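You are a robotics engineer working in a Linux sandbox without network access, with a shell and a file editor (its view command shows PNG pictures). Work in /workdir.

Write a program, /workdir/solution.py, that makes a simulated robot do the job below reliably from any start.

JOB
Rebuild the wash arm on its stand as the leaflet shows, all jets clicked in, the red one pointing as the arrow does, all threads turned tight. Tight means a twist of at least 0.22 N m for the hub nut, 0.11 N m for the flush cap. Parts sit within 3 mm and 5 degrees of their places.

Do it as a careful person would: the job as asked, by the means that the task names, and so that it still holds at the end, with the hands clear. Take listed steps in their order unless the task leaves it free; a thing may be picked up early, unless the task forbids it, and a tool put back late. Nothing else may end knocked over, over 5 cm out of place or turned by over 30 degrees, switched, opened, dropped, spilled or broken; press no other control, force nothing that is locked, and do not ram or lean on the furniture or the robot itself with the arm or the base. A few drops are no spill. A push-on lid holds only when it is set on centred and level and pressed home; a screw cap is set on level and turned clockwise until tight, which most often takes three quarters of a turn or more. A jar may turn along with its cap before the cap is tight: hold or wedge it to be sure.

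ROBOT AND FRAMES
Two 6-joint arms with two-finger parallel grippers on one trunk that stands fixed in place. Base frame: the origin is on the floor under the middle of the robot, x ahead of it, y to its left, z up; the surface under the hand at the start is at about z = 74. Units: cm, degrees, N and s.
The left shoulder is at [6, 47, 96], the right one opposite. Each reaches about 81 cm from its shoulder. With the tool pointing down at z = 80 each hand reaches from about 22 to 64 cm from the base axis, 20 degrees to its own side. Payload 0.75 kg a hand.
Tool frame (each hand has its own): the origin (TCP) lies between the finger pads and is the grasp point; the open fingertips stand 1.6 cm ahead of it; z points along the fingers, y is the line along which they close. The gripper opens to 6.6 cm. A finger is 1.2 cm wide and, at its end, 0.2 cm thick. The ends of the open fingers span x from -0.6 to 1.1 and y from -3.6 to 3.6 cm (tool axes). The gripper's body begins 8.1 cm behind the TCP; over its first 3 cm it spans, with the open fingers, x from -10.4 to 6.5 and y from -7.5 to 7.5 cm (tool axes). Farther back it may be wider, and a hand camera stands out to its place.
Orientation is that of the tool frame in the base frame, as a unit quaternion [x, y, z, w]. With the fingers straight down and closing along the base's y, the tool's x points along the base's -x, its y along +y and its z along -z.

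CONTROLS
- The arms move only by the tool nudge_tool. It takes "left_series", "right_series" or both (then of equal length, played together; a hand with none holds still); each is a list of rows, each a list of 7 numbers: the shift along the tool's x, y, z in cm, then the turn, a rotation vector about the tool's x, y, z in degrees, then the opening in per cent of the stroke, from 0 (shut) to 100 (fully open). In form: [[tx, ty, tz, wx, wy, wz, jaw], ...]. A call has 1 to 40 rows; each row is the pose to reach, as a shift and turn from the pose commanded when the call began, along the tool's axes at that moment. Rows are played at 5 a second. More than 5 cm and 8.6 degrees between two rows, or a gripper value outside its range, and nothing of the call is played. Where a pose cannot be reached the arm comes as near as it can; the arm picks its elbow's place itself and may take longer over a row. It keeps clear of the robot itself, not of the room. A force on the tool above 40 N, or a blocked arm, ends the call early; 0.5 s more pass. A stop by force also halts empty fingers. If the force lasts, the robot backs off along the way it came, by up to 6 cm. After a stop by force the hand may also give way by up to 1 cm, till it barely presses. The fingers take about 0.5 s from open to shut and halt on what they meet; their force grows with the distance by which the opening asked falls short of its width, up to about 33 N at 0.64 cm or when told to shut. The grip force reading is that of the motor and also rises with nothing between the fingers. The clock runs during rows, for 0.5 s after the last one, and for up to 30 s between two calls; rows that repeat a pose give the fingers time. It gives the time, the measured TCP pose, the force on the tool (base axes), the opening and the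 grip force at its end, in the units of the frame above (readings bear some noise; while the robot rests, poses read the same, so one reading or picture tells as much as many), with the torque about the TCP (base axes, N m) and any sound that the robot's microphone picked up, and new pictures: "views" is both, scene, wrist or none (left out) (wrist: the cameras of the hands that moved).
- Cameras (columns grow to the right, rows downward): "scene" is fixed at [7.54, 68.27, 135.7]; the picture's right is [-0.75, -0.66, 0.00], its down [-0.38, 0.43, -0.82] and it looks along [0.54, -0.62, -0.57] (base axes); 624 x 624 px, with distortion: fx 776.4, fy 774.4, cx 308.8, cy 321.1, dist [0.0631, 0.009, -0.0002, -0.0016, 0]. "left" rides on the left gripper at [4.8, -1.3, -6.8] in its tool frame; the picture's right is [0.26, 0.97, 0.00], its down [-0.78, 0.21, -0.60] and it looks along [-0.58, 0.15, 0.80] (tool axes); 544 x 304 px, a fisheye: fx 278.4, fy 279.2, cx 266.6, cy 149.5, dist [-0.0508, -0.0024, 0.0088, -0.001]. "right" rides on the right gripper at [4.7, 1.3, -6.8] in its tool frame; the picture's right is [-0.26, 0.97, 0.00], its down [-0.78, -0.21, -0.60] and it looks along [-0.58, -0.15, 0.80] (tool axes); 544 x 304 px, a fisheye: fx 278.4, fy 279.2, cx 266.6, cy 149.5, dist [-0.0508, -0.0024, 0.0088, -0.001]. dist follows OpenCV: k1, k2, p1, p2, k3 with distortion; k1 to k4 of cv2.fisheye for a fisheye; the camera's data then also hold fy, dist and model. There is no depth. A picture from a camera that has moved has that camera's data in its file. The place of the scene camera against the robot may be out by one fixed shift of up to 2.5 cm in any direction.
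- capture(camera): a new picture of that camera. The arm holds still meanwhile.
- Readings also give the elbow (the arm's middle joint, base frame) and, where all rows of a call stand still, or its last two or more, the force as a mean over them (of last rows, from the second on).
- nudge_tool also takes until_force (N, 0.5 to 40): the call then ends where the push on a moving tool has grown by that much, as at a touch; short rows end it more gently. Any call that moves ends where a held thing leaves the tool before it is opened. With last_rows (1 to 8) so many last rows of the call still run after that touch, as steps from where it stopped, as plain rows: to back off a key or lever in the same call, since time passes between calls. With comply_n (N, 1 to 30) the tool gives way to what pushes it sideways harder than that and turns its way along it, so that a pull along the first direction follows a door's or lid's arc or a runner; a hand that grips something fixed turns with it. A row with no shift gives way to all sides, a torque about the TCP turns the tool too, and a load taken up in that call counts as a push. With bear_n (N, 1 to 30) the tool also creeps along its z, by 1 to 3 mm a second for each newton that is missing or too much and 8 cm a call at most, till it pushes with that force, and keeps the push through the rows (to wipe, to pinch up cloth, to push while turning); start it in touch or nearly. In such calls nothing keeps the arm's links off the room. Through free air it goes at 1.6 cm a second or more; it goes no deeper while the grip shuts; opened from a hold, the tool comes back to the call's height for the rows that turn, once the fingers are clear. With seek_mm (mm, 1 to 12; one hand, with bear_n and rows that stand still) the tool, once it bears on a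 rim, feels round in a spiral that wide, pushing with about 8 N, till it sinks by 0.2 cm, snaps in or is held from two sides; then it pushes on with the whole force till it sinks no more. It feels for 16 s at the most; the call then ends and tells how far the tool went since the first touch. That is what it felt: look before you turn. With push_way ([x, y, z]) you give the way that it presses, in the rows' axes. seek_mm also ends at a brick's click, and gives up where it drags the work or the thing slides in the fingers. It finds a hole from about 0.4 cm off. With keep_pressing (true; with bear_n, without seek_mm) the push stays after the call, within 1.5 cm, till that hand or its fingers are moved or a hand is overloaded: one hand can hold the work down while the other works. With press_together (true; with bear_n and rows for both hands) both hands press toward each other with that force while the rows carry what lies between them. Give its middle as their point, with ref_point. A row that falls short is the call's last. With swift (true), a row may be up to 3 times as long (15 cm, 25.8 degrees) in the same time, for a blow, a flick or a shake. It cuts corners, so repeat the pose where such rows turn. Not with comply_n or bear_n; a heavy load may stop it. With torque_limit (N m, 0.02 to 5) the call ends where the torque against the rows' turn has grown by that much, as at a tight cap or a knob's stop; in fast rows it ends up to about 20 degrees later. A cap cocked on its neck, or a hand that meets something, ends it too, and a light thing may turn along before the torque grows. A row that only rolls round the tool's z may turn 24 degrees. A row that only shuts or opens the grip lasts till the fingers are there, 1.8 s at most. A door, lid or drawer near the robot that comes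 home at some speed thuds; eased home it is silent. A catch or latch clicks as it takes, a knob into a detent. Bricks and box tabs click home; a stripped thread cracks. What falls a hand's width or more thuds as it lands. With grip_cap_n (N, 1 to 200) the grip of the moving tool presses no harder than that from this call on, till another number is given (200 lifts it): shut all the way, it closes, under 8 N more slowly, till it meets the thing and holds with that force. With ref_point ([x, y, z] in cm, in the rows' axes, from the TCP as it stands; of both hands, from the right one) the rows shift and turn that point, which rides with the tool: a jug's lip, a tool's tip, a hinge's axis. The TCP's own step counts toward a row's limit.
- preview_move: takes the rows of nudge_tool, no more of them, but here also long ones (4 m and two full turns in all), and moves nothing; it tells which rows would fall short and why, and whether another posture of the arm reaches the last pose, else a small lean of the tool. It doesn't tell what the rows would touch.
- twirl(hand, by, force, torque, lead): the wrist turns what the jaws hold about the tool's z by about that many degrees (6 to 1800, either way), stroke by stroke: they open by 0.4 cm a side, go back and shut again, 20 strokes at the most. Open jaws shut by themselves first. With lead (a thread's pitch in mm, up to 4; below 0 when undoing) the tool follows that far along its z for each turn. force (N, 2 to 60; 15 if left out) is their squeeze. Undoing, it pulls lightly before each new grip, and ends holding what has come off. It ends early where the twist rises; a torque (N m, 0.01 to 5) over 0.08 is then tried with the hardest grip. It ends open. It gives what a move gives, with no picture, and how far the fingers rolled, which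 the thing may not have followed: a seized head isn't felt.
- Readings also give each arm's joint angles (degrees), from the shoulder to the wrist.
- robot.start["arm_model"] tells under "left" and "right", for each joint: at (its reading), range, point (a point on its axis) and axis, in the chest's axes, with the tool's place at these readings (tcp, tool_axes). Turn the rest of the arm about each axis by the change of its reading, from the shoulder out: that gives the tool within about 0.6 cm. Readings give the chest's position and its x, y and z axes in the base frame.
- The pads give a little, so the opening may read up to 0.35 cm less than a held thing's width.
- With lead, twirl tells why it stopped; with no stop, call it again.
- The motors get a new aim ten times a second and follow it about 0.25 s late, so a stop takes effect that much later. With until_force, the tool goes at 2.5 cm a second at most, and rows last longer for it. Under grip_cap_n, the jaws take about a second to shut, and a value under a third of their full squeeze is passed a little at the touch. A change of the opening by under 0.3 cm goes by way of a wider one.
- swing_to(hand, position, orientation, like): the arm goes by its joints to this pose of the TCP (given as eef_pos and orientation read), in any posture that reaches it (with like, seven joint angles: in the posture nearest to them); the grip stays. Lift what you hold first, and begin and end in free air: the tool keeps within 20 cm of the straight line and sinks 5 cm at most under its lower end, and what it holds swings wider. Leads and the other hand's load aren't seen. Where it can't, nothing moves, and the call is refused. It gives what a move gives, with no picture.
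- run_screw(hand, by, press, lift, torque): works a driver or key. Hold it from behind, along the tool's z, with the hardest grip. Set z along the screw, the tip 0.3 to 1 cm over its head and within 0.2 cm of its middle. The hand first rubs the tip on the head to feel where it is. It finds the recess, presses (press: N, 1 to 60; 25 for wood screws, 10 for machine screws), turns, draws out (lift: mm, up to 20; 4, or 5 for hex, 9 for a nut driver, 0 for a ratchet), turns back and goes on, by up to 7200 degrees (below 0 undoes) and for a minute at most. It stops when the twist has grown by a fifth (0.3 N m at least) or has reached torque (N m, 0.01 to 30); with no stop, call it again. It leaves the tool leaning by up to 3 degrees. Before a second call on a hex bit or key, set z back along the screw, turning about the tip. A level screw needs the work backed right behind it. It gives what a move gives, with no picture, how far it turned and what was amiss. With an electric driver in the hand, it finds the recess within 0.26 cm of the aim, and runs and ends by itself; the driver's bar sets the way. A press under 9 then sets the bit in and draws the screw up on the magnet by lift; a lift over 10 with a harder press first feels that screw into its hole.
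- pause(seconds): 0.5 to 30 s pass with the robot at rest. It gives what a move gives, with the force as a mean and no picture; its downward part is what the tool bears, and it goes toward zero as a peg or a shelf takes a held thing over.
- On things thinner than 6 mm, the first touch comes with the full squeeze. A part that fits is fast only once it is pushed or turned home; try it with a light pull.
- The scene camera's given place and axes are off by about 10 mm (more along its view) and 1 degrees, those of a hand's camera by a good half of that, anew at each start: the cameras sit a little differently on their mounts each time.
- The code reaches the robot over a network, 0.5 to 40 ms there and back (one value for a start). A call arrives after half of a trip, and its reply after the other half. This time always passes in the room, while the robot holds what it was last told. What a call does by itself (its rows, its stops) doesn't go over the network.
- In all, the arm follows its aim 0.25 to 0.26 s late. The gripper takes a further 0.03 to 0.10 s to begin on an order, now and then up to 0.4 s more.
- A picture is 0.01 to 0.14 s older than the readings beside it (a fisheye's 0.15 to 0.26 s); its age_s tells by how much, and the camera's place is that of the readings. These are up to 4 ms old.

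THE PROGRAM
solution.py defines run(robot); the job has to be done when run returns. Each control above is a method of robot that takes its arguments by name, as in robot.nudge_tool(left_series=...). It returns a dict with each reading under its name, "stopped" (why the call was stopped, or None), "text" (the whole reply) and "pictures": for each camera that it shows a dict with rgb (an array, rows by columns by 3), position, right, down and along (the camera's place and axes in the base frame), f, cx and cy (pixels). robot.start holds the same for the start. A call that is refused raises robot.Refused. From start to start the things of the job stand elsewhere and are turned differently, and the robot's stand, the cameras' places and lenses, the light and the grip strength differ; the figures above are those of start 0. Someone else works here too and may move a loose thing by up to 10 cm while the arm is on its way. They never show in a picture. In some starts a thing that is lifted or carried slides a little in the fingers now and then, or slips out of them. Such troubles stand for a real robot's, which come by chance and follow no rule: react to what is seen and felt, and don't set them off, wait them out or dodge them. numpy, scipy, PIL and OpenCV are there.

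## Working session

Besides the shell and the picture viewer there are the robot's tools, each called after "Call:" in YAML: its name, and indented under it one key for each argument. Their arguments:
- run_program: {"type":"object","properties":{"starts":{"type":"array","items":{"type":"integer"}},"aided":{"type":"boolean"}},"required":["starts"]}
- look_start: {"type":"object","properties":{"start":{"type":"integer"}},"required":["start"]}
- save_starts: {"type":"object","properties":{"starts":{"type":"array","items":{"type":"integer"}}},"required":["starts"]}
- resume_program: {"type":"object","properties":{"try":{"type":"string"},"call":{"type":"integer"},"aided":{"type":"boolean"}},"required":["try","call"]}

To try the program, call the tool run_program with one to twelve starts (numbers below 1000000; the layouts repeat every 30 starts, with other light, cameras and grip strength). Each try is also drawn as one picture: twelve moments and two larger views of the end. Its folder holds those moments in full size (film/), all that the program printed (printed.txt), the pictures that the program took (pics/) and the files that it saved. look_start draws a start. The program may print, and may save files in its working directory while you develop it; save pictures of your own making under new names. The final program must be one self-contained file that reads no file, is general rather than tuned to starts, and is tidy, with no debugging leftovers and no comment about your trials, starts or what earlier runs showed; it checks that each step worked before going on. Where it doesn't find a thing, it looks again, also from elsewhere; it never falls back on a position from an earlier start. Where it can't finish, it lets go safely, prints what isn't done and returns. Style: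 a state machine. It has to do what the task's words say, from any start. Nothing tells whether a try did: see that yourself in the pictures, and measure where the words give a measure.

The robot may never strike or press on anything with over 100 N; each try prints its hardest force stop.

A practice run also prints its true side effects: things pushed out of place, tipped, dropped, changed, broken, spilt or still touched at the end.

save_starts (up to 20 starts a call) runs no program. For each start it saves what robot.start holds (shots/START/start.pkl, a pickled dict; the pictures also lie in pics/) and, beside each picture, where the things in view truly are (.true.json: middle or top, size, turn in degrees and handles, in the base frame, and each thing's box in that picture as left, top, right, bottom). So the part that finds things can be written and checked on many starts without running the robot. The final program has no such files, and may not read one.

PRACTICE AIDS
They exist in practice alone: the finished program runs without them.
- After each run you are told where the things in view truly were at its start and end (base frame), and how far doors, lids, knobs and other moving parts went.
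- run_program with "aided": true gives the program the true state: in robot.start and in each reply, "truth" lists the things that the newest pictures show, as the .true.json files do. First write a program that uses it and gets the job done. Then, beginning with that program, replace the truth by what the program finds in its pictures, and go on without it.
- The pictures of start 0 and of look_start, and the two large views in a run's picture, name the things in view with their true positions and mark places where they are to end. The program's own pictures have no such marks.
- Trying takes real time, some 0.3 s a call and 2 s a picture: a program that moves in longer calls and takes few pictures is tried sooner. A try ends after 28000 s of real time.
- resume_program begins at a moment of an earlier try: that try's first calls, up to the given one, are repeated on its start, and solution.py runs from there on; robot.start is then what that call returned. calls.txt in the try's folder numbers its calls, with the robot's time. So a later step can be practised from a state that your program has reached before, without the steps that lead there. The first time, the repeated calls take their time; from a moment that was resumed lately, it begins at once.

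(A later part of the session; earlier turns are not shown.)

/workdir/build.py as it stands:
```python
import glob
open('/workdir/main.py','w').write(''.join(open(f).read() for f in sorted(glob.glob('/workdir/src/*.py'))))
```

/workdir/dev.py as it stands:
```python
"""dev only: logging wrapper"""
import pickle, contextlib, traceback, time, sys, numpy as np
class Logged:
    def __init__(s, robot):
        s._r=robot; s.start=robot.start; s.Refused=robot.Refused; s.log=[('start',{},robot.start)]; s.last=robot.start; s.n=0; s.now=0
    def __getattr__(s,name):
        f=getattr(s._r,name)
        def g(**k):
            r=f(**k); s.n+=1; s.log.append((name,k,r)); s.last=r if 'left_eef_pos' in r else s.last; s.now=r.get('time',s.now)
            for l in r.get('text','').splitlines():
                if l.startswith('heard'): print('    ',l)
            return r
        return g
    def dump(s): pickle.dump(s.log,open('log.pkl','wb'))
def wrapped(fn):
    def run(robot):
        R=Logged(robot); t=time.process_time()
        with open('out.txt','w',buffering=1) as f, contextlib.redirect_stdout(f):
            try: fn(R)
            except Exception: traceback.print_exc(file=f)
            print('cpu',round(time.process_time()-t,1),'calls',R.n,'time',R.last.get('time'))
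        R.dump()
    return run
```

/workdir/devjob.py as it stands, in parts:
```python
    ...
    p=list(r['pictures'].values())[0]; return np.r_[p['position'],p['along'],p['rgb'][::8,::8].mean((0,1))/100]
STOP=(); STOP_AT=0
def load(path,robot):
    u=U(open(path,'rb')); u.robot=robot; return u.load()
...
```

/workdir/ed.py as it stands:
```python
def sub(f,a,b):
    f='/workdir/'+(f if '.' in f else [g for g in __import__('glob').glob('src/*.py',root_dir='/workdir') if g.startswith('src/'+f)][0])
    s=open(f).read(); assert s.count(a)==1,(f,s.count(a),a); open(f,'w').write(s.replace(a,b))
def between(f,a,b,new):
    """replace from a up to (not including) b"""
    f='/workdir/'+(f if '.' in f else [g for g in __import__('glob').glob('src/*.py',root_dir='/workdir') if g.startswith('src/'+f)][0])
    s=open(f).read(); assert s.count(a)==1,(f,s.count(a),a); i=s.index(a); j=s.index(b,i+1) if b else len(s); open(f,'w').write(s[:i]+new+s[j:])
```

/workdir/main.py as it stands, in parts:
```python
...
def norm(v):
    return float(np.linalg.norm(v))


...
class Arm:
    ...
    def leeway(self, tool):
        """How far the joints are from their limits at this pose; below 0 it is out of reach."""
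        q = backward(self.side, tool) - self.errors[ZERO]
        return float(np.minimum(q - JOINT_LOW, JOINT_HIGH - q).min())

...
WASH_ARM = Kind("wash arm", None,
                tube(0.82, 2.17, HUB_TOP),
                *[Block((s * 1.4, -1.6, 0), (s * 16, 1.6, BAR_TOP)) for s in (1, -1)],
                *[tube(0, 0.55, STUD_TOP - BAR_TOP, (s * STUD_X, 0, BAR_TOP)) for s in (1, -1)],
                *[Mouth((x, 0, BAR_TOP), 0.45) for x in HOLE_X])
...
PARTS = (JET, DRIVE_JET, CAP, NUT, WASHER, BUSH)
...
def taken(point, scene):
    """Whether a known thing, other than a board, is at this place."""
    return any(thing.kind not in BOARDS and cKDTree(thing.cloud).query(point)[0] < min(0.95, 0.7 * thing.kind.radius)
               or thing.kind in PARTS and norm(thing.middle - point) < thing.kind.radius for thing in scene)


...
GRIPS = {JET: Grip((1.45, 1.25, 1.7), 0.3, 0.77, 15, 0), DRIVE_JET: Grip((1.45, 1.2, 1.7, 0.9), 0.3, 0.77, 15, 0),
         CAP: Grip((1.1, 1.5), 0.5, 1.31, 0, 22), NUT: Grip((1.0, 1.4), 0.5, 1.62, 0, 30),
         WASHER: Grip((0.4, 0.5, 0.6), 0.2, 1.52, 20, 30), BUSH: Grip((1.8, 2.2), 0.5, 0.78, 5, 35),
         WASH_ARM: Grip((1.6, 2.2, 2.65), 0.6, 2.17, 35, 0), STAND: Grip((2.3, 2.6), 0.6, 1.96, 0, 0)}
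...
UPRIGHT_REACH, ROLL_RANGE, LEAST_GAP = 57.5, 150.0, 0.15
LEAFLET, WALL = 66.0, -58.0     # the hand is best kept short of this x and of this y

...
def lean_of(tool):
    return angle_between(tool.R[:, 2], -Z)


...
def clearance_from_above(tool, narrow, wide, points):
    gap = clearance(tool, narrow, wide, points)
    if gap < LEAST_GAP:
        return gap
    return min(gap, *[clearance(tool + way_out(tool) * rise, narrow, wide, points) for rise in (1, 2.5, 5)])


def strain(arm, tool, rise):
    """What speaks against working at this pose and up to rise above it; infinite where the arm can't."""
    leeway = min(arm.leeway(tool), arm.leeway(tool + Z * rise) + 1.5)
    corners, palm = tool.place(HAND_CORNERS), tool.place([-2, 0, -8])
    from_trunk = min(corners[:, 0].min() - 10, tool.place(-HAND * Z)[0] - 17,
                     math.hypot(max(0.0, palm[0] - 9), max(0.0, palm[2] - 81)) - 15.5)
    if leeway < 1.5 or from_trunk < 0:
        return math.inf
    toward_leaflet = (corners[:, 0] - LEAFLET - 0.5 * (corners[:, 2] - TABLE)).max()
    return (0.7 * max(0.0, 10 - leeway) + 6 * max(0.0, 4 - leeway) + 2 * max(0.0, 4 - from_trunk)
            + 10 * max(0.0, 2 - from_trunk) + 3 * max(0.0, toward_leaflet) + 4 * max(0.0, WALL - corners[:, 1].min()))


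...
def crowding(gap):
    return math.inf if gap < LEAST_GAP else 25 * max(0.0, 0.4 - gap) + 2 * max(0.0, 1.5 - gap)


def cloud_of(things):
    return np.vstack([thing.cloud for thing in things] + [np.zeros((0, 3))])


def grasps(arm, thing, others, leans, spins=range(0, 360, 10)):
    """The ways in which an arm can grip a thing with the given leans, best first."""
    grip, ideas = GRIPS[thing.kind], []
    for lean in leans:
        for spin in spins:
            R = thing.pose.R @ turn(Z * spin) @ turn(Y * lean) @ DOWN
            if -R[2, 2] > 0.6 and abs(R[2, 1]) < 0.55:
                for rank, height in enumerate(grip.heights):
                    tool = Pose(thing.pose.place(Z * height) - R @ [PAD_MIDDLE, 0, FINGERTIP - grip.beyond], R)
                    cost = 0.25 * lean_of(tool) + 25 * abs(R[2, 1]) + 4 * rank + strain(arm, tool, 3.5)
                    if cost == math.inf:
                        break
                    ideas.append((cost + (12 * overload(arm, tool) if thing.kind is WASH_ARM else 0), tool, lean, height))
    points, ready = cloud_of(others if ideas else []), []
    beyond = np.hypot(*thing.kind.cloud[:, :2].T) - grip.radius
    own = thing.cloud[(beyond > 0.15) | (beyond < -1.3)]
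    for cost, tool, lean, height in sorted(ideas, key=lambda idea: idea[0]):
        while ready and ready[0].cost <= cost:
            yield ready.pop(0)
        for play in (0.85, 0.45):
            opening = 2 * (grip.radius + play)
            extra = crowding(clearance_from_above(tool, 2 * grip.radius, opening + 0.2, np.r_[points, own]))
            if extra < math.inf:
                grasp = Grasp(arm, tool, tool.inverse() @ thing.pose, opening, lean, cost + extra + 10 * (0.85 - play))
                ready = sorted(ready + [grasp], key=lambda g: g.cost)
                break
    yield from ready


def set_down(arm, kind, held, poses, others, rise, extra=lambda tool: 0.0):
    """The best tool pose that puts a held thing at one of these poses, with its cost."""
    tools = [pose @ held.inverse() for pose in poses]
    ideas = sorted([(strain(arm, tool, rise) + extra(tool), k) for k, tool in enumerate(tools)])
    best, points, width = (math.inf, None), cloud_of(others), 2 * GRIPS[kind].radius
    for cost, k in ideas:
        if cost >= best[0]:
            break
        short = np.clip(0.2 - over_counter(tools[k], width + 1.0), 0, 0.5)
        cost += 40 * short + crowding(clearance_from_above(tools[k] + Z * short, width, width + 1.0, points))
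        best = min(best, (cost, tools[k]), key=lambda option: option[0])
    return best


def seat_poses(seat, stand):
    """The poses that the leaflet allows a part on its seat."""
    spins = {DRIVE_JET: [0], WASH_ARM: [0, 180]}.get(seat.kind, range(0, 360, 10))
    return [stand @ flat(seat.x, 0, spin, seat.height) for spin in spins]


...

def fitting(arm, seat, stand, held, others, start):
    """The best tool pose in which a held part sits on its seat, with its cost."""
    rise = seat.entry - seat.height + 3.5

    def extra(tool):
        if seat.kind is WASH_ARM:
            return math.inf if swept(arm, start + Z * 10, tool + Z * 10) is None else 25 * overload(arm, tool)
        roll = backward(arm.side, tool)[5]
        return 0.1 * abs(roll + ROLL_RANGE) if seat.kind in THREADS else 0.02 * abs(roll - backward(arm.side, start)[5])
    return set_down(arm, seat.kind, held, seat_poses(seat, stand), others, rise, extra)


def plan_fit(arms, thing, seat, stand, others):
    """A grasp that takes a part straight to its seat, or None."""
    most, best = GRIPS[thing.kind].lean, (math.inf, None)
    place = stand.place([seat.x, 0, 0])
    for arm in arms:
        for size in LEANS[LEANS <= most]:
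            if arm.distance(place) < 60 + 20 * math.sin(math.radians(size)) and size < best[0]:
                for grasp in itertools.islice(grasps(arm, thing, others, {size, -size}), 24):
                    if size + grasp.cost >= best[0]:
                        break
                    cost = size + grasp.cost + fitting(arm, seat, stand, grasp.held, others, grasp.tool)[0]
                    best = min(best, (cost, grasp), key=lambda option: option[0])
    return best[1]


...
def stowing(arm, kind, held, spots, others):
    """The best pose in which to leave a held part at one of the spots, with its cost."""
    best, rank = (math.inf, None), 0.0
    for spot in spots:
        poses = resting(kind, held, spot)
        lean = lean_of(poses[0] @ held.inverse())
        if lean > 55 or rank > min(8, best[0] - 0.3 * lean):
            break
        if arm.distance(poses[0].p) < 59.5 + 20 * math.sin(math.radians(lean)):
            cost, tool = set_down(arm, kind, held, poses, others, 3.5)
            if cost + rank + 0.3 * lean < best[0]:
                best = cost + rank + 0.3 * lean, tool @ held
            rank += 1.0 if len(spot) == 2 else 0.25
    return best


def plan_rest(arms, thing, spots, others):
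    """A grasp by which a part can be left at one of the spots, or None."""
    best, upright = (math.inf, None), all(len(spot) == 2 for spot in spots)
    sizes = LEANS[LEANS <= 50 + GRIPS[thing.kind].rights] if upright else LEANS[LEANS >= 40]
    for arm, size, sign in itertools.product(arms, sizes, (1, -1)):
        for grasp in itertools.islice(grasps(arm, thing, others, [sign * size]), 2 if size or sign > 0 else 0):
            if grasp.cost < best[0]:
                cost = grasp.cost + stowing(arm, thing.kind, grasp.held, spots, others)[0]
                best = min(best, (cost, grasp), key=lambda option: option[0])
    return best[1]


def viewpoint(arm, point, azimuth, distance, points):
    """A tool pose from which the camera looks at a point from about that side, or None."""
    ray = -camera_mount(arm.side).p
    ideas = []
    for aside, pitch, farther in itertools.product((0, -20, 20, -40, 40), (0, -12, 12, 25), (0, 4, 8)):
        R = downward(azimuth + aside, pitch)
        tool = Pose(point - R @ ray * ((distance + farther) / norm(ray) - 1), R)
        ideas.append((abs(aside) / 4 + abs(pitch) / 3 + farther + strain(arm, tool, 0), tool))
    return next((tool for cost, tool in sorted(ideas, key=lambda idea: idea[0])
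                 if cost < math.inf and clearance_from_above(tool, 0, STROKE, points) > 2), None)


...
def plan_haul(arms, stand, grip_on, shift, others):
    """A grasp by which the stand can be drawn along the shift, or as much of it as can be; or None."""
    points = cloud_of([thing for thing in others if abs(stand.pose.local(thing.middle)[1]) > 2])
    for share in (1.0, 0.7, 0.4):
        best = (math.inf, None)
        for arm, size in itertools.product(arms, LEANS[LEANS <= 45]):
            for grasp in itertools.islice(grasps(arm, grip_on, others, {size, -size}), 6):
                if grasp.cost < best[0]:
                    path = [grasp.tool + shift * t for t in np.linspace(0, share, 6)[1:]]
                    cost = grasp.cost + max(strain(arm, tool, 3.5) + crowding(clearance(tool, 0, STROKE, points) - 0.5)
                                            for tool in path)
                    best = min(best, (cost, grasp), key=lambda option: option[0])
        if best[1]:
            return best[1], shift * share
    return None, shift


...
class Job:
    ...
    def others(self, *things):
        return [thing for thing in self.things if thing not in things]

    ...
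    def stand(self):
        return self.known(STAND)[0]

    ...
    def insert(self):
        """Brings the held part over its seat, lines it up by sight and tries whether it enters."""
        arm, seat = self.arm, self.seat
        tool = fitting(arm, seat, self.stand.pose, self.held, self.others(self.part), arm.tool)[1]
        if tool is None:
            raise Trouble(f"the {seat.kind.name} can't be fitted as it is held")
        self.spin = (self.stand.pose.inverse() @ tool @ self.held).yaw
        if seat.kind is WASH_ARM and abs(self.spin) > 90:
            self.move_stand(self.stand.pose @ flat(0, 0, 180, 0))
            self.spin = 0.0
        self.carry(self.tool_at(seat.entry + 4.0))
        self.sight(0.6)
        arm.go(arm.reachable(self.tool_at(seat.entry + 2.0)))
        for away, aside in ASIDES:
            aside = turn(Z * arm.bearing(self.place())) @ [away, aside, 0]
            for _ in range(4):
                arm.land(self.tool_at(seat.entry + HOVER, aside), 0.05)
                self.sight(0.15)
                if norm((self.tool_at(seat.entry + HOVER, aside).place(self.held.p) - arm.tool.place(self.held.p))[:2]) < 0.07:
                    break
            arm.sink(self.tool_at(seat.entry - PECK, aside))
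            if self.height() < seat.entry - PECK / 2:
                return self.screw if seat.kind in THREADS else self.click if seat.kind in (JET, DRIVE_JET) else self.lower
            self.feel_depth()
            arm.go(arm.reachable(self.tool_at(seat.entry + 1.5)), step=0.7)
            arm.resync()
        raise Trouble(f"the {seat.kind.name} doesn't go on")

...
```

```bash
cd /workdir && cat > e3.py <<'EOF'
from ed import *
sub('g', '''LEAFLET, WALL =''', '''RISKY = 1000.0                  # the cost of a pose that is never planned, but may serve for a part already held
LEAFLET, WALL =''')
sub('g', '''    if leeway < 1.5 or from_trunk < 0:
        return math.inf
''', '''    if leeway < 1.5 or from_trunk < 0:
        return math.inf if leeway < -1 or from_trunk < -0.5 else RISKY - 50 * (min(leeway - 1.5, 0) + min(from_trunk, 0))
''')
sub('g', '''    return math.inf if gap < LEAST_GAP else 25 * max(0.0, 0.4 - gap) + 2 * max(0.0, 1.5 - gap)
''', '''    if gap < LEAST_GAP:
        return math.inf if gap < -0.2 else RISKY + 300 * (LEAST_GAP - gap)
    return 25 * max(0.0, 0.4 - gap) + 2 * max(0.0, 1.5 - gap)
''')
sub('g', '''                    if cost == math.inf:
                        break''', '''                    if cost >= RISKY:
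                        break''')
sub('g', 'if extra < math.inf:', 'if extra < RISKY:')
sub('g', 'most, best = GRIPS[thing.kind].lean, (math.inf, None)', 'most, best = GRIPS[thing.kind].lean, (RISKY, None)')
sub('g', 'best, upright = (math.inf, None), all(', 'best, upright = (RISKY, None), all(')
sub('g', 'if cost < math.inf and clearance_from_above', 'if cost < RISKY and clearance_from_above')
sub('g', '''        best = (math.inf, None)
        for arm, size in''', '''        best = (RISKY, None)
        for arm, size in''')
sub('g', 'def set_down(arm, kind, held, poses, others, rise, extra=lambda tool: 0.0):', 'def set_down(arm, kind, held, poses, others, rise, extra=lambda tool: 0.0, most=RISKY):')
sub('g', 'best, points, width = (math.inf, None), cloud_of(others)', 'best, points, width = (most, None), cloud_of(others)')
sub('g', 'def fitting(arm, seat, stand, held, others, start):', 'def fitting(arm, seat, stand, held, others, start, most=RISKY):')
sub('g', 'seat_poses(seat, stand), others, rise, extra)', 'seat_poses(seat, stand), others, rise, extra, most)')
sub('g', '''    best, rank = (math.inf, None), 0.0
    for spot in spots:''', '''    best, rank = (RISKY, None), 0.0
    for spot in spots:''')
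sub('h', 'self.others(self.part), arm.tool)[1]', 'self.others(self.part), arm.tool, math.inf)[1]')
sub('f', '''               or thing.kind in PARTS and norm(thing.middle - point) < thing.kind.radius for thing in scene)''',
 '''               or thing.kind in (WASH_ARM, *PARTS) and norm(thing.middle - point) < thing.kind.radius for thing in scene)''')
sub('devjob.py','STOP=(); STOP_AT=0',"STOP=('choose',); STOP_AT=0")
EOF
python3 e3.py && python3 build.py; cat > t30.py <<'EOF'
import main as M, devjob as DJ, numpy as np
J,n=DJ.load('runs/031_start102/snap/249.pkl',None); arm=J.arm
c,t=M.fitting(arm,J.seat,J.stand.pose,J.held,J.others(J.part),arm.tool,np.inf); print(c)
print(arm.leeway(t),arm.leeway(t+M.Z*5.8),M.clearance_from_above(t,3.04,4.04,M.cloud_of(J.others(J.part))),M.lean_of(t))
EOF
python3 t30.py
```

```text
infTraceback (most recent call last):
  File "/workdir/t30.py", line 4, in <module>
    print(arm.leeway(t),arm.leeway(t+M.Z*5.8),M.clearance_from_above(t,3.04,4.04,M.cloud_of(J.others(J.part))),M.lean_of(t))
          ~~~~~~~~~~^^^
  File "/workdir/main.py", line 379, in leeway
    q = backward(self.side, tool) - self.errors[ZERO]
        ~~~~~~~~^^^^^^^^^^^^^^^^^
  File "/workdir/main.py", line 138, in backward
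    wrist = tool.p - tool.R[:, 2] * HAND - shoulder(side)
            ^^^^^^
AttributeError: 'NoneType' object has no attribute 'p'
```

Call:
run_program:
  starts: [120,122,123,124,125,126,130,131,134]

```text
start 120: the program ran to its end; ended at 118 s after 76 calls; force stops 0; side effects: none; picture: runs/032_start120/film.png
truly, at the start (base frame, cm): service stand middle [51.3, -6.2, 78.7], turned -89.0 degrees; bearing bush middle [63.8, 39.0, 76.0], turned -30.0 degrees; wash arm middle [57.5, 24.0, 77.1], turned 0.0 degrees; thrust washer middle [43.8, 36.6, 75.2], turned 54.0 degrees; hub nut middle [52.6, 39.4, 75.5], turned -23.0 degrees; flush cap middle [62.2, -23.3, 75.9], turned 132.0 degrees; flush cap middle [39.1, -8.2, 75.1], turned -34.0 degrees; spray jet middle [51.4, -22.3, 76.2], turned -136.0 degrees; spray jet middle [58.7, 0.8, 75.4], turned 151.0 degrees; spray jet middle [52.6, -30.8, 76.2], turned -141.0 degrees; spray jet middle [60.0, -35.8, 76.2], turned 38.0 degrees; spray jet middle [41.1, 2.9, 75.4], turned 17.0 degrees; drive jet middle [37.3, -1.5, 75.4], turned -27.0 degrees; jet board middle [52.0, -31.0, 74.9], turned -90.0 degrees
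truly, at the end (base frame, cm): service stand middle [51.3, -6.2, 78.7], turned -89.0 degrees; bearing bush middle [63.8, 39.0, 76.0], turned -30.0 degrees; wash arm middle [57.5, 24.0, 77.1], turned 0.0 degrees; thrust washer middle [43.8, 36.6, 75.2], turned 54.0 degrees; hub nut middle [52.6, 39.4, 75.5], turned -23.0 degrees; flush cap middle [62.2, -23.3, 75.9], turned 132.0 degrees; flush cap middle [39.1, -8.2, 75.1], turned -34.0 degrees; spray jet middle [51.4, -22.3, 76.2], turned -136.0 degrees; spray jet middle [58.7, 0.8, 75.4], turned 151.0 degrees; spray jet middle [52.6, -30.8, 76.2], turned -141.0 degrees; spray jet middle [60.0, -35.8, 76.2], turned 38.0 degrees; spray jet middle [41.1, 2.9, 75.4], turned 17.0 degrees; drive jet middle [37.3, -1.5, 75.4], turned -27.0 degrees; jet board middle [52.0, -31.0, 74.9], turned -90.0 degrees; wash arm leaflet middle [77.7, -9.3, 87.3], turned -86.0 degrees; arm board middle [57.6, 29.0, 74.7], turned -90.0 degrees

start 122: the program ran to its end; ended at 119 s after 76 calls; force stops 0; side effects: none; picture: runs/032_start122/film.png
truly, at the start (base frame, cm): service stand middle [50.9, -4.8, 78.7], turned 41.0 degrees; bearing bush middle [35.3, 0.1, 75.5], turned -165.0 degrees; wash arm middle [58.4, 19.6, 76.9], turned -19.0 degrees; thrust washer middle [42.2, 22.1, 75.2], turned 8.0 degrees; hub nut middle [39.8, 33.9, 75.0], turned -60.0 degrees; flush cap middle [65.2, -45.1, 75.1], turned 3.0 degrees; flush cap middle [62.4, -18.8, 75.1], turned 53.0 degrees; spray jet middle [38.1, -33.3, 75.4], turned 60.0 degrees; spray jet middle [48.4, -55.2, 75.4], turned 1.0 degrees; spray jet middle [48.4, -28.3, 75.4], turned -165.0 degrees; spray jet middle [62.5, -23.4, 75.4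], turned -29.0 degrees; spray jet middle [41.9, -19.4, 75.4], turned -112.0 degrees; drive jet middle [42.5, -26.6, 75.4], turned 68.0 degrees; arm board middle [57.0, 19.0, 74.7], turned -90.0 degrees; jet board middle [52.0, -41.0, 74.9], turned -90.0 degrees
truly, at the end (base frame, cm): service stand middle [50.9, -4.8, 78.7], turned 41.0 degrees; bearing bush middle [35.3, 0.1, 75.5], turned -165.0 degrees; wash arm middle [58.4, 19.6, 76.9], turned -19.0 degrees; thrust washer middle [42.2, 22.1, 75.2], turned 8.0 degrees; hub nut middle [39.8, 33.9, 75.0], turned -60.0 degrees; flush cap middle [65.2, -45.1, 75.1], turned 3.0 degrees; flush cap middle [62.4, -18.8, 75.1], turned 53.0 degrees; spray jet middle [38.1, -33.3, 75.4], turned 60.0 degrees; spray jet middle [48.4, -55.2, 75.4], turned 1.0 degrees; spray jet middle [48.4, -28.3, 75.4], turned -165.0 degrees; spray jet middle [62.5, -23.4, 75.4], turned -29.0 degrees; spray jet middle [41.9, -19.4, 75.4], turned -112.0 degrees; drive jet middle [42.5, -26.6, 75.4], turned 68.0 degrees; jet board middle [52.0, -41.0, 74.9], turned -90.0 degrees; wash arm leaflet middle [80.2, -19.4, 87.3], turned -85.0 degrees; folded teal t-shirt middle [47.3, 77.6, 76.9], turned -89.0 degrees

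start 123: the program ran to its end; ended at 117 s after 76 calls; force stops 0; side effects: none; picture: runs/032_start123/film.png
truly, at the start (base frame, cm): service stand middle [40.7, -5.2, 78.7], turned 119.0 degrees; bearing bush middle [45.7, 20.5, 76.0], turned -148.0 degrees; wash arm middle [66.8, 23.3, 77.0], turned -178.0 degrees; thrust washer middle [50.3, 32.1, 75.2], turned 22.0 degrees; hub nut middle [62.0, 31.8, 75.8], turned 91.0 degrees; flush cap middle [55.1, -24.8, 75.9], turned -179.0 degrees; flush cap middle [47.9, -46.7, 75.1], turned 61.0 degrees; spray jet middle [53.9, 3.2, 75.4], turned 39.0 degrees; spray jet middle [53.1, -8.4, 75.4], turned -154.0 degrees; spray jet middle [55.1, -33.0, 76.2], turned -62.0 degrees; spray jet middle [68.9, -31.0, 75.4], turned -12.0 degrees; spray jet middle [53.2, -13.6, 75.4], turned 46.0 degrees; drive jet middle [35.4, -31.9, 75.4], turned 175.0 degrees; jet board middle [52.0, -31.0, 74.9], turned -90.0 degrees; arm board middle [56.2, 30.6, 74.7], turned -89.0 degrees
truly, at the end (base frame, cm): service stand middle [40.7, -5.2, 78.7], turned 119.0 degrees; bearing bush middle [45.7, 20.5, 76.0], turned -148.0 degrees; wash arm middle [66.8, 23.3, 77.0], turned -178.0 degrees; thrust washer middle [50.3, 32.1, 75.2], turned 22.0 degrees; hub nut middle [62.0, 31.8, 75.8], turned 91.0 degrees; flush cap middle [55.1, -24.8, 75.9], turned -179.0 degrees; flush cap middle [47.9, -46.7, 75.1], turned 61.0 degrees; spray jet middle [53.9, 3.2, 75.4], turned 39.0 degrees; spray jet middle [53.1, -8.4, 75.4], turned -154.0 degrees; spray jet middle [55.1, -33.0, 76.2], turned -62.0 degrees; spray jet middle [68.9, -31.0, 75.4], turned -12.0 degrees; spray jet middle [53.2, -13.6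, 75.4], turned 46.0 degrees; drive jet middle [35.4, -31.9, 75.4], turned 175.0 degrees; jet board middle [52.0, -31.0, 74.9], turned -90.0 degrees; wash arm leaflet middle [77.8, -6.1, 87.3], turned -96.0 degrees; arm board middle [56.2, 30.6, 74.7], turned -89.0 degrees

start 124: the program ran to its end; ended at 118 s after 76 calls; force stops 0; side effects: none; picture: runs/032_start124/film.png
truly, at the start (base frame, cm): service stand middle [38.5, 1.8, 78.7], turned -176.0 degrees; bearing bush middle [47.7, 13.4, 75.5], turned -127.0 degrees; wash arm middle [64.8, 37.3, 76.5], turned -62.0 degrees; thrust washer middle [44.6, 19.3, 75.0], turned 101.0 degrees; hub nut middle [47.3, 43.1, 75.0], turned 154.0 degrees; flush cap middle [39.2, -9.8, 75.1], turned 152.0 degrees; flush cap middle [71.3, -30.4, 75.1], turned 177.0 degrees; spray jet middle [40.0, -33.7, 75.4], turned -159.0 degrees; spray jet middle [47.4, -20.2, 75.4], turned 75.0 degrees; spray jet middle [53.1, -25.2, 76.2], turned 125.0 degrees; spray jet middle [56.2, -20.7, 75.4], turned 9.0 degrees; spray jet middle [65.5, -34.7, 75.4], turned 113.0 degrees; drive jet middle [43.9, -15.6, 75.4], turned -158.0 degrees; jet board middle [52.0, -31.0, 74.9], turned -90.0 degrees; arm board middle [57.0, 29.0, 74.7], turned -90.0 degrees
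truly, at the end (base frame, cm): service stand middle [38.5, 1.8, 78.7], turned -176.0 degrees; bearing bush middle [47.7, 13.4, 75.5], turned -127.0 degrees; wash arm middle [64.8, 37.3, 76.5], turned -62.0 degrees; thrust washer middle [44.6, 19.3, 75.0], turned 101.0 degrees; hub nut middle [47.3, 43.1, 75.0], turned 154.0 degrees; flush cap middle [39.2, -9.8, 75.1], turned 152.0 degrees; flush cap middle [71.3, -30.4, 75.1], turned 177.0 degrees; spray jet middle [40.0, -33.7, 75.4], turned -159.0 degrees; spray jet middle [47.4, -20.2, 75.4], turned 75.0 degrees; spray jet middle [53.1, -25.2, 76.2], turned 125.0 degrees; spray jet middle [56.2, -20.7, 75.4], turned 9.0 degrees; spray jet middle [65.5, -34.7, 75.4], turned 113.0 degrees; drive jet middle [43.9, -15.6, 75.4], turned -158.0 degrees; jet board middle [52.0, -31.0, 74.9], turned -90.0 degrees; wash arm leaflet middle [79.2, -6.1, 87.3], turned -90.0 degrees; arm board middle [57.0, 29.0, 74.7], turned -90.0 degrees

start 125: the program ran to its end; ended at 118 s after 76 calls; force stops 0; side effects: none; picture: runs/032_start125/film.png
truly, at the start (base frame, cm): service stand middle [37.4, -7.9, 78.7], turned -42.0 degrees; bearing bush middle [48.9, 33.9, 75.5], turned -2.0 degrees; wash arm middle [57.0, 14.0, 77.1], turned 0.0 degrees; thrust washer middle [63.6, 36.1, 74.4], turned 128.0 degrees; hub nut middle [64.3, 20.1, 75.8], turned 165.0 degrees; flush cap middle [49.4, -30.7, 75.5], turned -78.0 degrees; flush cap middle [33.5, -56.4, 75.1], turned -28.0 degrees; spray jet middle [46.7, -49.7, 76.2], turned -169.0 degrees; spray jet middle [59.1, -44.9, 76.2], turned 18.0 degrees; spray jet middle [62.4, -24.8, 75.4], turned -116.0 degrees; spray jet middle [59.7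, -3.1, 75.4], turned -112.0 degrees; drive jet middle [64.5, -15.5, 75.4], turned 65.0 degrees; jet board middle [52.0, -41.0, 74.9], turned -90.0 degrees; arm board middle [57.0, 19.0, 74.7], turned -90.0 degrees
truly, at the end (base frame, cm): service stand middle [37.4, -7.9, 78.7], turned -42.0 degrees; bearing bush middle [48.9, 33.9, 75.5], turned -2.0 degrees; wash arm middle [57.0, 14.0, 77.1], turned 0.0 degrees; thrust washer middle [63.6, 36.1, 74.4], turned 128.0 degrees; hub nut middle [64.3, 20.1, 75.8], turned 165.0 degrees; flush cap middle [49.4, -30.7, 75.5], turned -78.0 degrees; flush cap middle [33.5, -56.4, 75.1], turned -28.0 degrees; spray jet middle [46.7, -49.7, 76.2], turned -169.0 degrees; spray jet middle [59.1, -44.9, 76.2], turned 18.0 degrees; spray jet middle [62.4, -24.8, 75.4], turned -116.0 degrees; spray jet middle [51.9, -16.3, 75.4], turned 1.0 degrees; spray jet middle [59.7, -3.1, 75.4], turned -112.0 degrees; drive jet middle [64.5, -15.5, 75.4], turned 65.0 degrees; jet board middle [52.0, -41.0, 74.9], turned -90.0 degrees; wash arm leaflet middle [80.6, -14.7, 87.3], turned -93.0 degrees; arm board middle [57.0, 19.0, 74.7], turned -90.0 degrees

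start 126: the program ran to its end; ended at 118 s after 76 calls; force stops 0; side effects: none; picture: runs/032_start126/film.png
truly, at the start (base frame, cm): service stand middle [41.7, 1.8, 78.7], turned -68.0 degrees; bearing bush middle [59.8, 1.2, 75.5], turned 66.0 degrees; wash arm middle [57.2, 30.5, 77.1], turned 4.0 degrees; thrust washer middle [54.5, 16.4, 74.4], turned -32.0 degrees; hub nut middle [60.3, 15.2, 75.0], turned 169.0 degrees; flush cap middle [58.6, -16.9, 75.1], turned 116.0 degrees; flush cap middle [59.2, -24.6, 75.9], turned 24.0 degrees; spray jet middle [59.6, -9.6, 75.4], turned -51.0 degrees; spray jet middle [35.4, -25.0, 75.4], turned 13.0 degrees; spray jet middle [41.3, -17.8, 75.4], turned -81.0 degrees; spray jet middle [57.8, -43.2, 75.4], turned 117.0 degrees; spray jet middle [64.8, 5.3, 75.4], turned 16.0 degrees; drive jet middle [36.3, -14.9, 75.4], turned -128.0 degrees; jet board middle [52.0, -31.0, 74.9], turned -90.0 degrees; arm board middle [56.7, 33.6, 74.7], turned -92.0 degrees
truly, at the end (base frame, cm): service stand middle [36.3, 1.0, 78.7], turned -74.0 degrees; bearing bush middle [59.8, 1.2, 75.5], turned 66.0 degrees; wash arm middle [57.2, 30.5, 77.1], turned 4.0 degrees; thrust washer middle [54.5, 16.4, 74.4], turned -32.0 degrees; hub nut middle [60.3, 15.2, 75.0], turned 169.0 degrees; flush cap middle [59.2, -24.6, 75.9], turned 24.0 degrees; spray jet middle [59.6, -9.6, 75.4], turned -51.0 degrees; spray jet middle [35.4, -25.0, 75.4], turned 13.0 degrees; spray jet middle [41.3, -17.8, 75.4], turned -81.0 degrees; spray jet middle [57.8, -43.2, 75.4], turned 117.0 degrees; spray jet middle [64.8, 5.3, 75.4], turned 16.0 degrees; drive jet middle [36.3, -14.9, 75.4], turned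 -128.0 degrees; jet board middle [52.0, -31.0, 74.9], turned -90.0 degrees; arm board middle [56.7, 33.6, 74.7], turned -92.0 degrees; wash arm leaflet middle [78.1, -3.4, 87.3], turned -87.0 degrees

start 130: the program ran to its end; ended at 119 s after 76 calls; force stops 0; side effects: none; picture: runs/032_start130/film.png
truly, at the start (base frame, cm): service stand middle [39.3, -6.9, 78.7], turned 23.0 degrees; bearing bush middle [61.5, -13.2, 75.5], turned 165.0 degrees; wash arm middle [47.8, 17.2, 77.1], turned -4.0 degrees; thrust washer middle [43.6, 35.4, 74.4], turned 28.0 degrees; hub nut middle [58.0, 26.0, 75.8], turned 59.0 degrees; flush cap middle [47.7, -56.5, 75.1], turned -155.0 degrees; flush cap middle [34.7, -27.3, 75.1], turned 79.0 degrees; spray jet middle [51.5, -29.4, 75.4], turned 136.0 degrees; spray jet middle [57.8, -48.7, 76.2], turned 124.0 degrees; spray jet middle [53.8, -34.0, 76.2], turned 153.0 degrees; spray jet middle [60.4, -23.2, 75.4], turned 72.0 degrees; spray jet middle [42.5, -37.2, 76.2], turned -18.0 degrees; drive jet middle [46.5, -26.0, 75.4], turned -2.0 degrees; jet board middle [52.0, -41.0, 74.9], turned -90.0 degrees; arm board middle [57.7, 20.2, 74.7], turned -89.0 degrees
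truly, at the end (base frame, cm): service stand middle [39.3, -6.9, 78.7], turned 23.0 degrees; bearing bush middle [61.5, -13.2, 75.5], turned 165.0 degrees; wash arm middle [47.8, 17.2, 77.1], turned -4.0 degrees; thrust washer middle [43.6, 35.4, 74.4], turned 28.0 degrees; hub nut middle [58.0, 26.0, 75.8], turned 59.0 degrees; flush cap middle [47.7, -56.5, 75.1], turned -155.0 degrees; flush cap middle [34.7, -27.3, 75.1], turned 79.0 degrees; spray jet middle [51.5, -29.4, 75.4], turned 136.0 degrees; spray jet middle [57.8, -48.7, 76.2], turned 124.0 degrees; spray jet middle [53.8, -34.0, 76.2], turned 153.0 degrees; spray jet middle [60.4, -23.2, 75.4], turned 72.0 degrees; spray jet middle [42.5, -37.2, 76.2], turned -18.0 degrees; drive jet middle [46.5, -26.0, 75.4], turned -2.0 degrees; jet board middle [52.0, -41.0, 74.9], turned -90.0 degrees; wash arm leaflet middle [78.4, -23.1, 87.3], turned -90.0 degrees; folded teal t-shirt middle [47.4, 77.6, 76.9], turned -89.0 degrees

start 131: the program ran to its end; ended at 117 s after 76 calls; force stops 0; side effects: none; picture: runs/032_start131/film.png
truly, at the start (base frame, cm): service stand middle [51.2, -11.4, 78.7], turned 179.0 degrees; bearing bush middle [66.2, 34.8, 76.3], turned -106.0 degrees; wash arm middle [40.6, 43.5, 76.3], turned 150.0 degrees; thrust washer middle [33.5, -6.4, 74.4], turned 109.0 degrees; hub nut middle [36.9, 15.7, 75.0], turned 32.0 degrees; flush cap middle [53.5, -34.3, 75.9], turned 85.0 degrees; flush cap middle [54.4, -0.6, 75.1], turned -176.0 degrees; spray jet middle [53.9, -19.0, 75.4], turned 177.0 degrees; spray jet middle [35.1, -26.8, 75.4], turned 179.0 degrees; spray jet middle [43.1, -21.5, 75.4], turned -178.0 degrees; spray jet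 middle [36.0, -38.9, 75.4], turned -141.0 degrees; spray jet middle [53.8, 4.8, 75.4], turned 17.0 degrees; drive jet middle [47.8, -27.6, 76.2], turned 40.0 degrees; jet board middle [53.1, -31.2, 74.9], turned -89.0 degrees; arm board middle [55.3, 31.7, 74.7], turned -92.0 degrees
truly, at the end (base frame, cm): service stand middle [51.2, -11.4, 78.7], turned 179.0 degrees; bearing bush middle [66.2, 34.8, 76.3], turned -106.0 degrees; wash arm middle [40.6, 43.5, 76.3], turned 150.0 degrees; thrust washer middle [33.5, -6.4, 74.4], turned 109.0 degrees; hub nut middle [36.9, 15.7, 75.0], turned 32.0 degrees; flush cap middle [53.5, -34.3, 75.9], turned 85.0 degrees; flush cap middle [54.4, -0.6, 75.1], turned -176.0 degrees; spray jet middle [53.9, -19.0, 75.4], turned 177.0 degrees; spray jet middle [35.1, -26.8, 75.4], turned 179.0 degrees; spray jet middle [43.1, -21.5, 75.4], turned -178.0 degrees; spray jet middle [36.0, -38.9, 75.4], turned -141.0 degrees; spray jet middle [53.8, 4.8, 75.4], turned 17.0 degrees; drive jet middle [47.8, -27.6, 76.2], turned 40.0 degrees; jet board middle [53.1, -31.2, 74.9], turned -89.0 degrees; arm board middle [55.3, 31.7, 74.7], turned -92.0 degrees; wash arm leaflet middle [80.1, -5.9, 87.3], turned -96.0 degrees

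start 134: the program ran to its end; ended at 119 s after 76 calls; force stops 0; side effects: none; picture: runs/032_start134/film.png
truly, at the start (base frame, cm): service stand middle [47.2, 5.0, 78.7], turned -93.0 degrees; bearing bush middle [67.1, 37.4, 76.3], turned 0.0 degrees; wash arm middle [57.0, 24.0, 77.1], turned 0.0 degrees; thrust washer middle [35.3, 18.2, 74.4], turned -114.0 degrees; hub nut middle [47.9, 41.5, 75.0], turned -125.0 degrees; flush cap middle [40.1, -10.0, 75.1], turned 92.0 degrees; flush cap middle [59.7, -23.9, 75.9], turned -92.0 degrees; spray jet middle [48.5, -16.7, 75.4], turned -126.0 degrees; spray jet middle [54.0, -17.7, 75.4], turned -140.0 degrees; spray jet middle [62.0, -43.6, 75.4], turned -99.0 degrees; spray jet middle [67.1, -27.8, 75.4], turned 39.0 degrees; spray jet middle [59.4, -13.0, 75.4], turned -83.0 degrees; drive jet middle [40.5, -37.0, 75.6], turned -101.0 degrees; jet board middle [52.0, -31.0, 74.9], turned -90.0 degrees; arm board middle [57.0, 29.0, 74.7], turned -90.0 degrees
truly, at the end (base frame, cm): service stand middle [47.2, 5.0, 78.7], turned -93.0 degrees; bearing bush middle [67.1, 37.4, 76.3], turned 0.0 degrees; wash arm middle [57.0, 24.0, 77.1], turned 0.0 degrees; thrust washer middle [35.3, 18.2, 74.4], turned -114.0 degrees; hub nut middle [47.9, 41.5, 75.0], turned -125.0 degrees; flush cap middle [40.1, -10.0, 75.1], turned 92.0 degrees; flush cap middle [59.7, -23.9, 75.9], turned -92.0 degrees; spray jet middle [48.5, -16.7, 75.4], turned -126.0 degrees; spray jet middle [54.0, -17.7, 75.4], turned -140.0 degrees; spray jet middle [62.0, -43.6, 75.4], turned -99.0 degrees; spray jet middle [67.1, -27.8, 75.4], turned 39.0 degrees; spray jet middle [59.4, -13.0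, 75.4], turned -83.0 degrees; drive jet middle [40.5, -37.0, 75.6], turned -101.0 degrees; jet board middle [52.0, -31.0, 74.9], turned -90.0 degrees; arm board middle [57.0, 29.0, 74.7], turned -90.0 degrees; wash arm leaflet middle [81.3, -4.7, 87.3], turned -92.0 degrees
```

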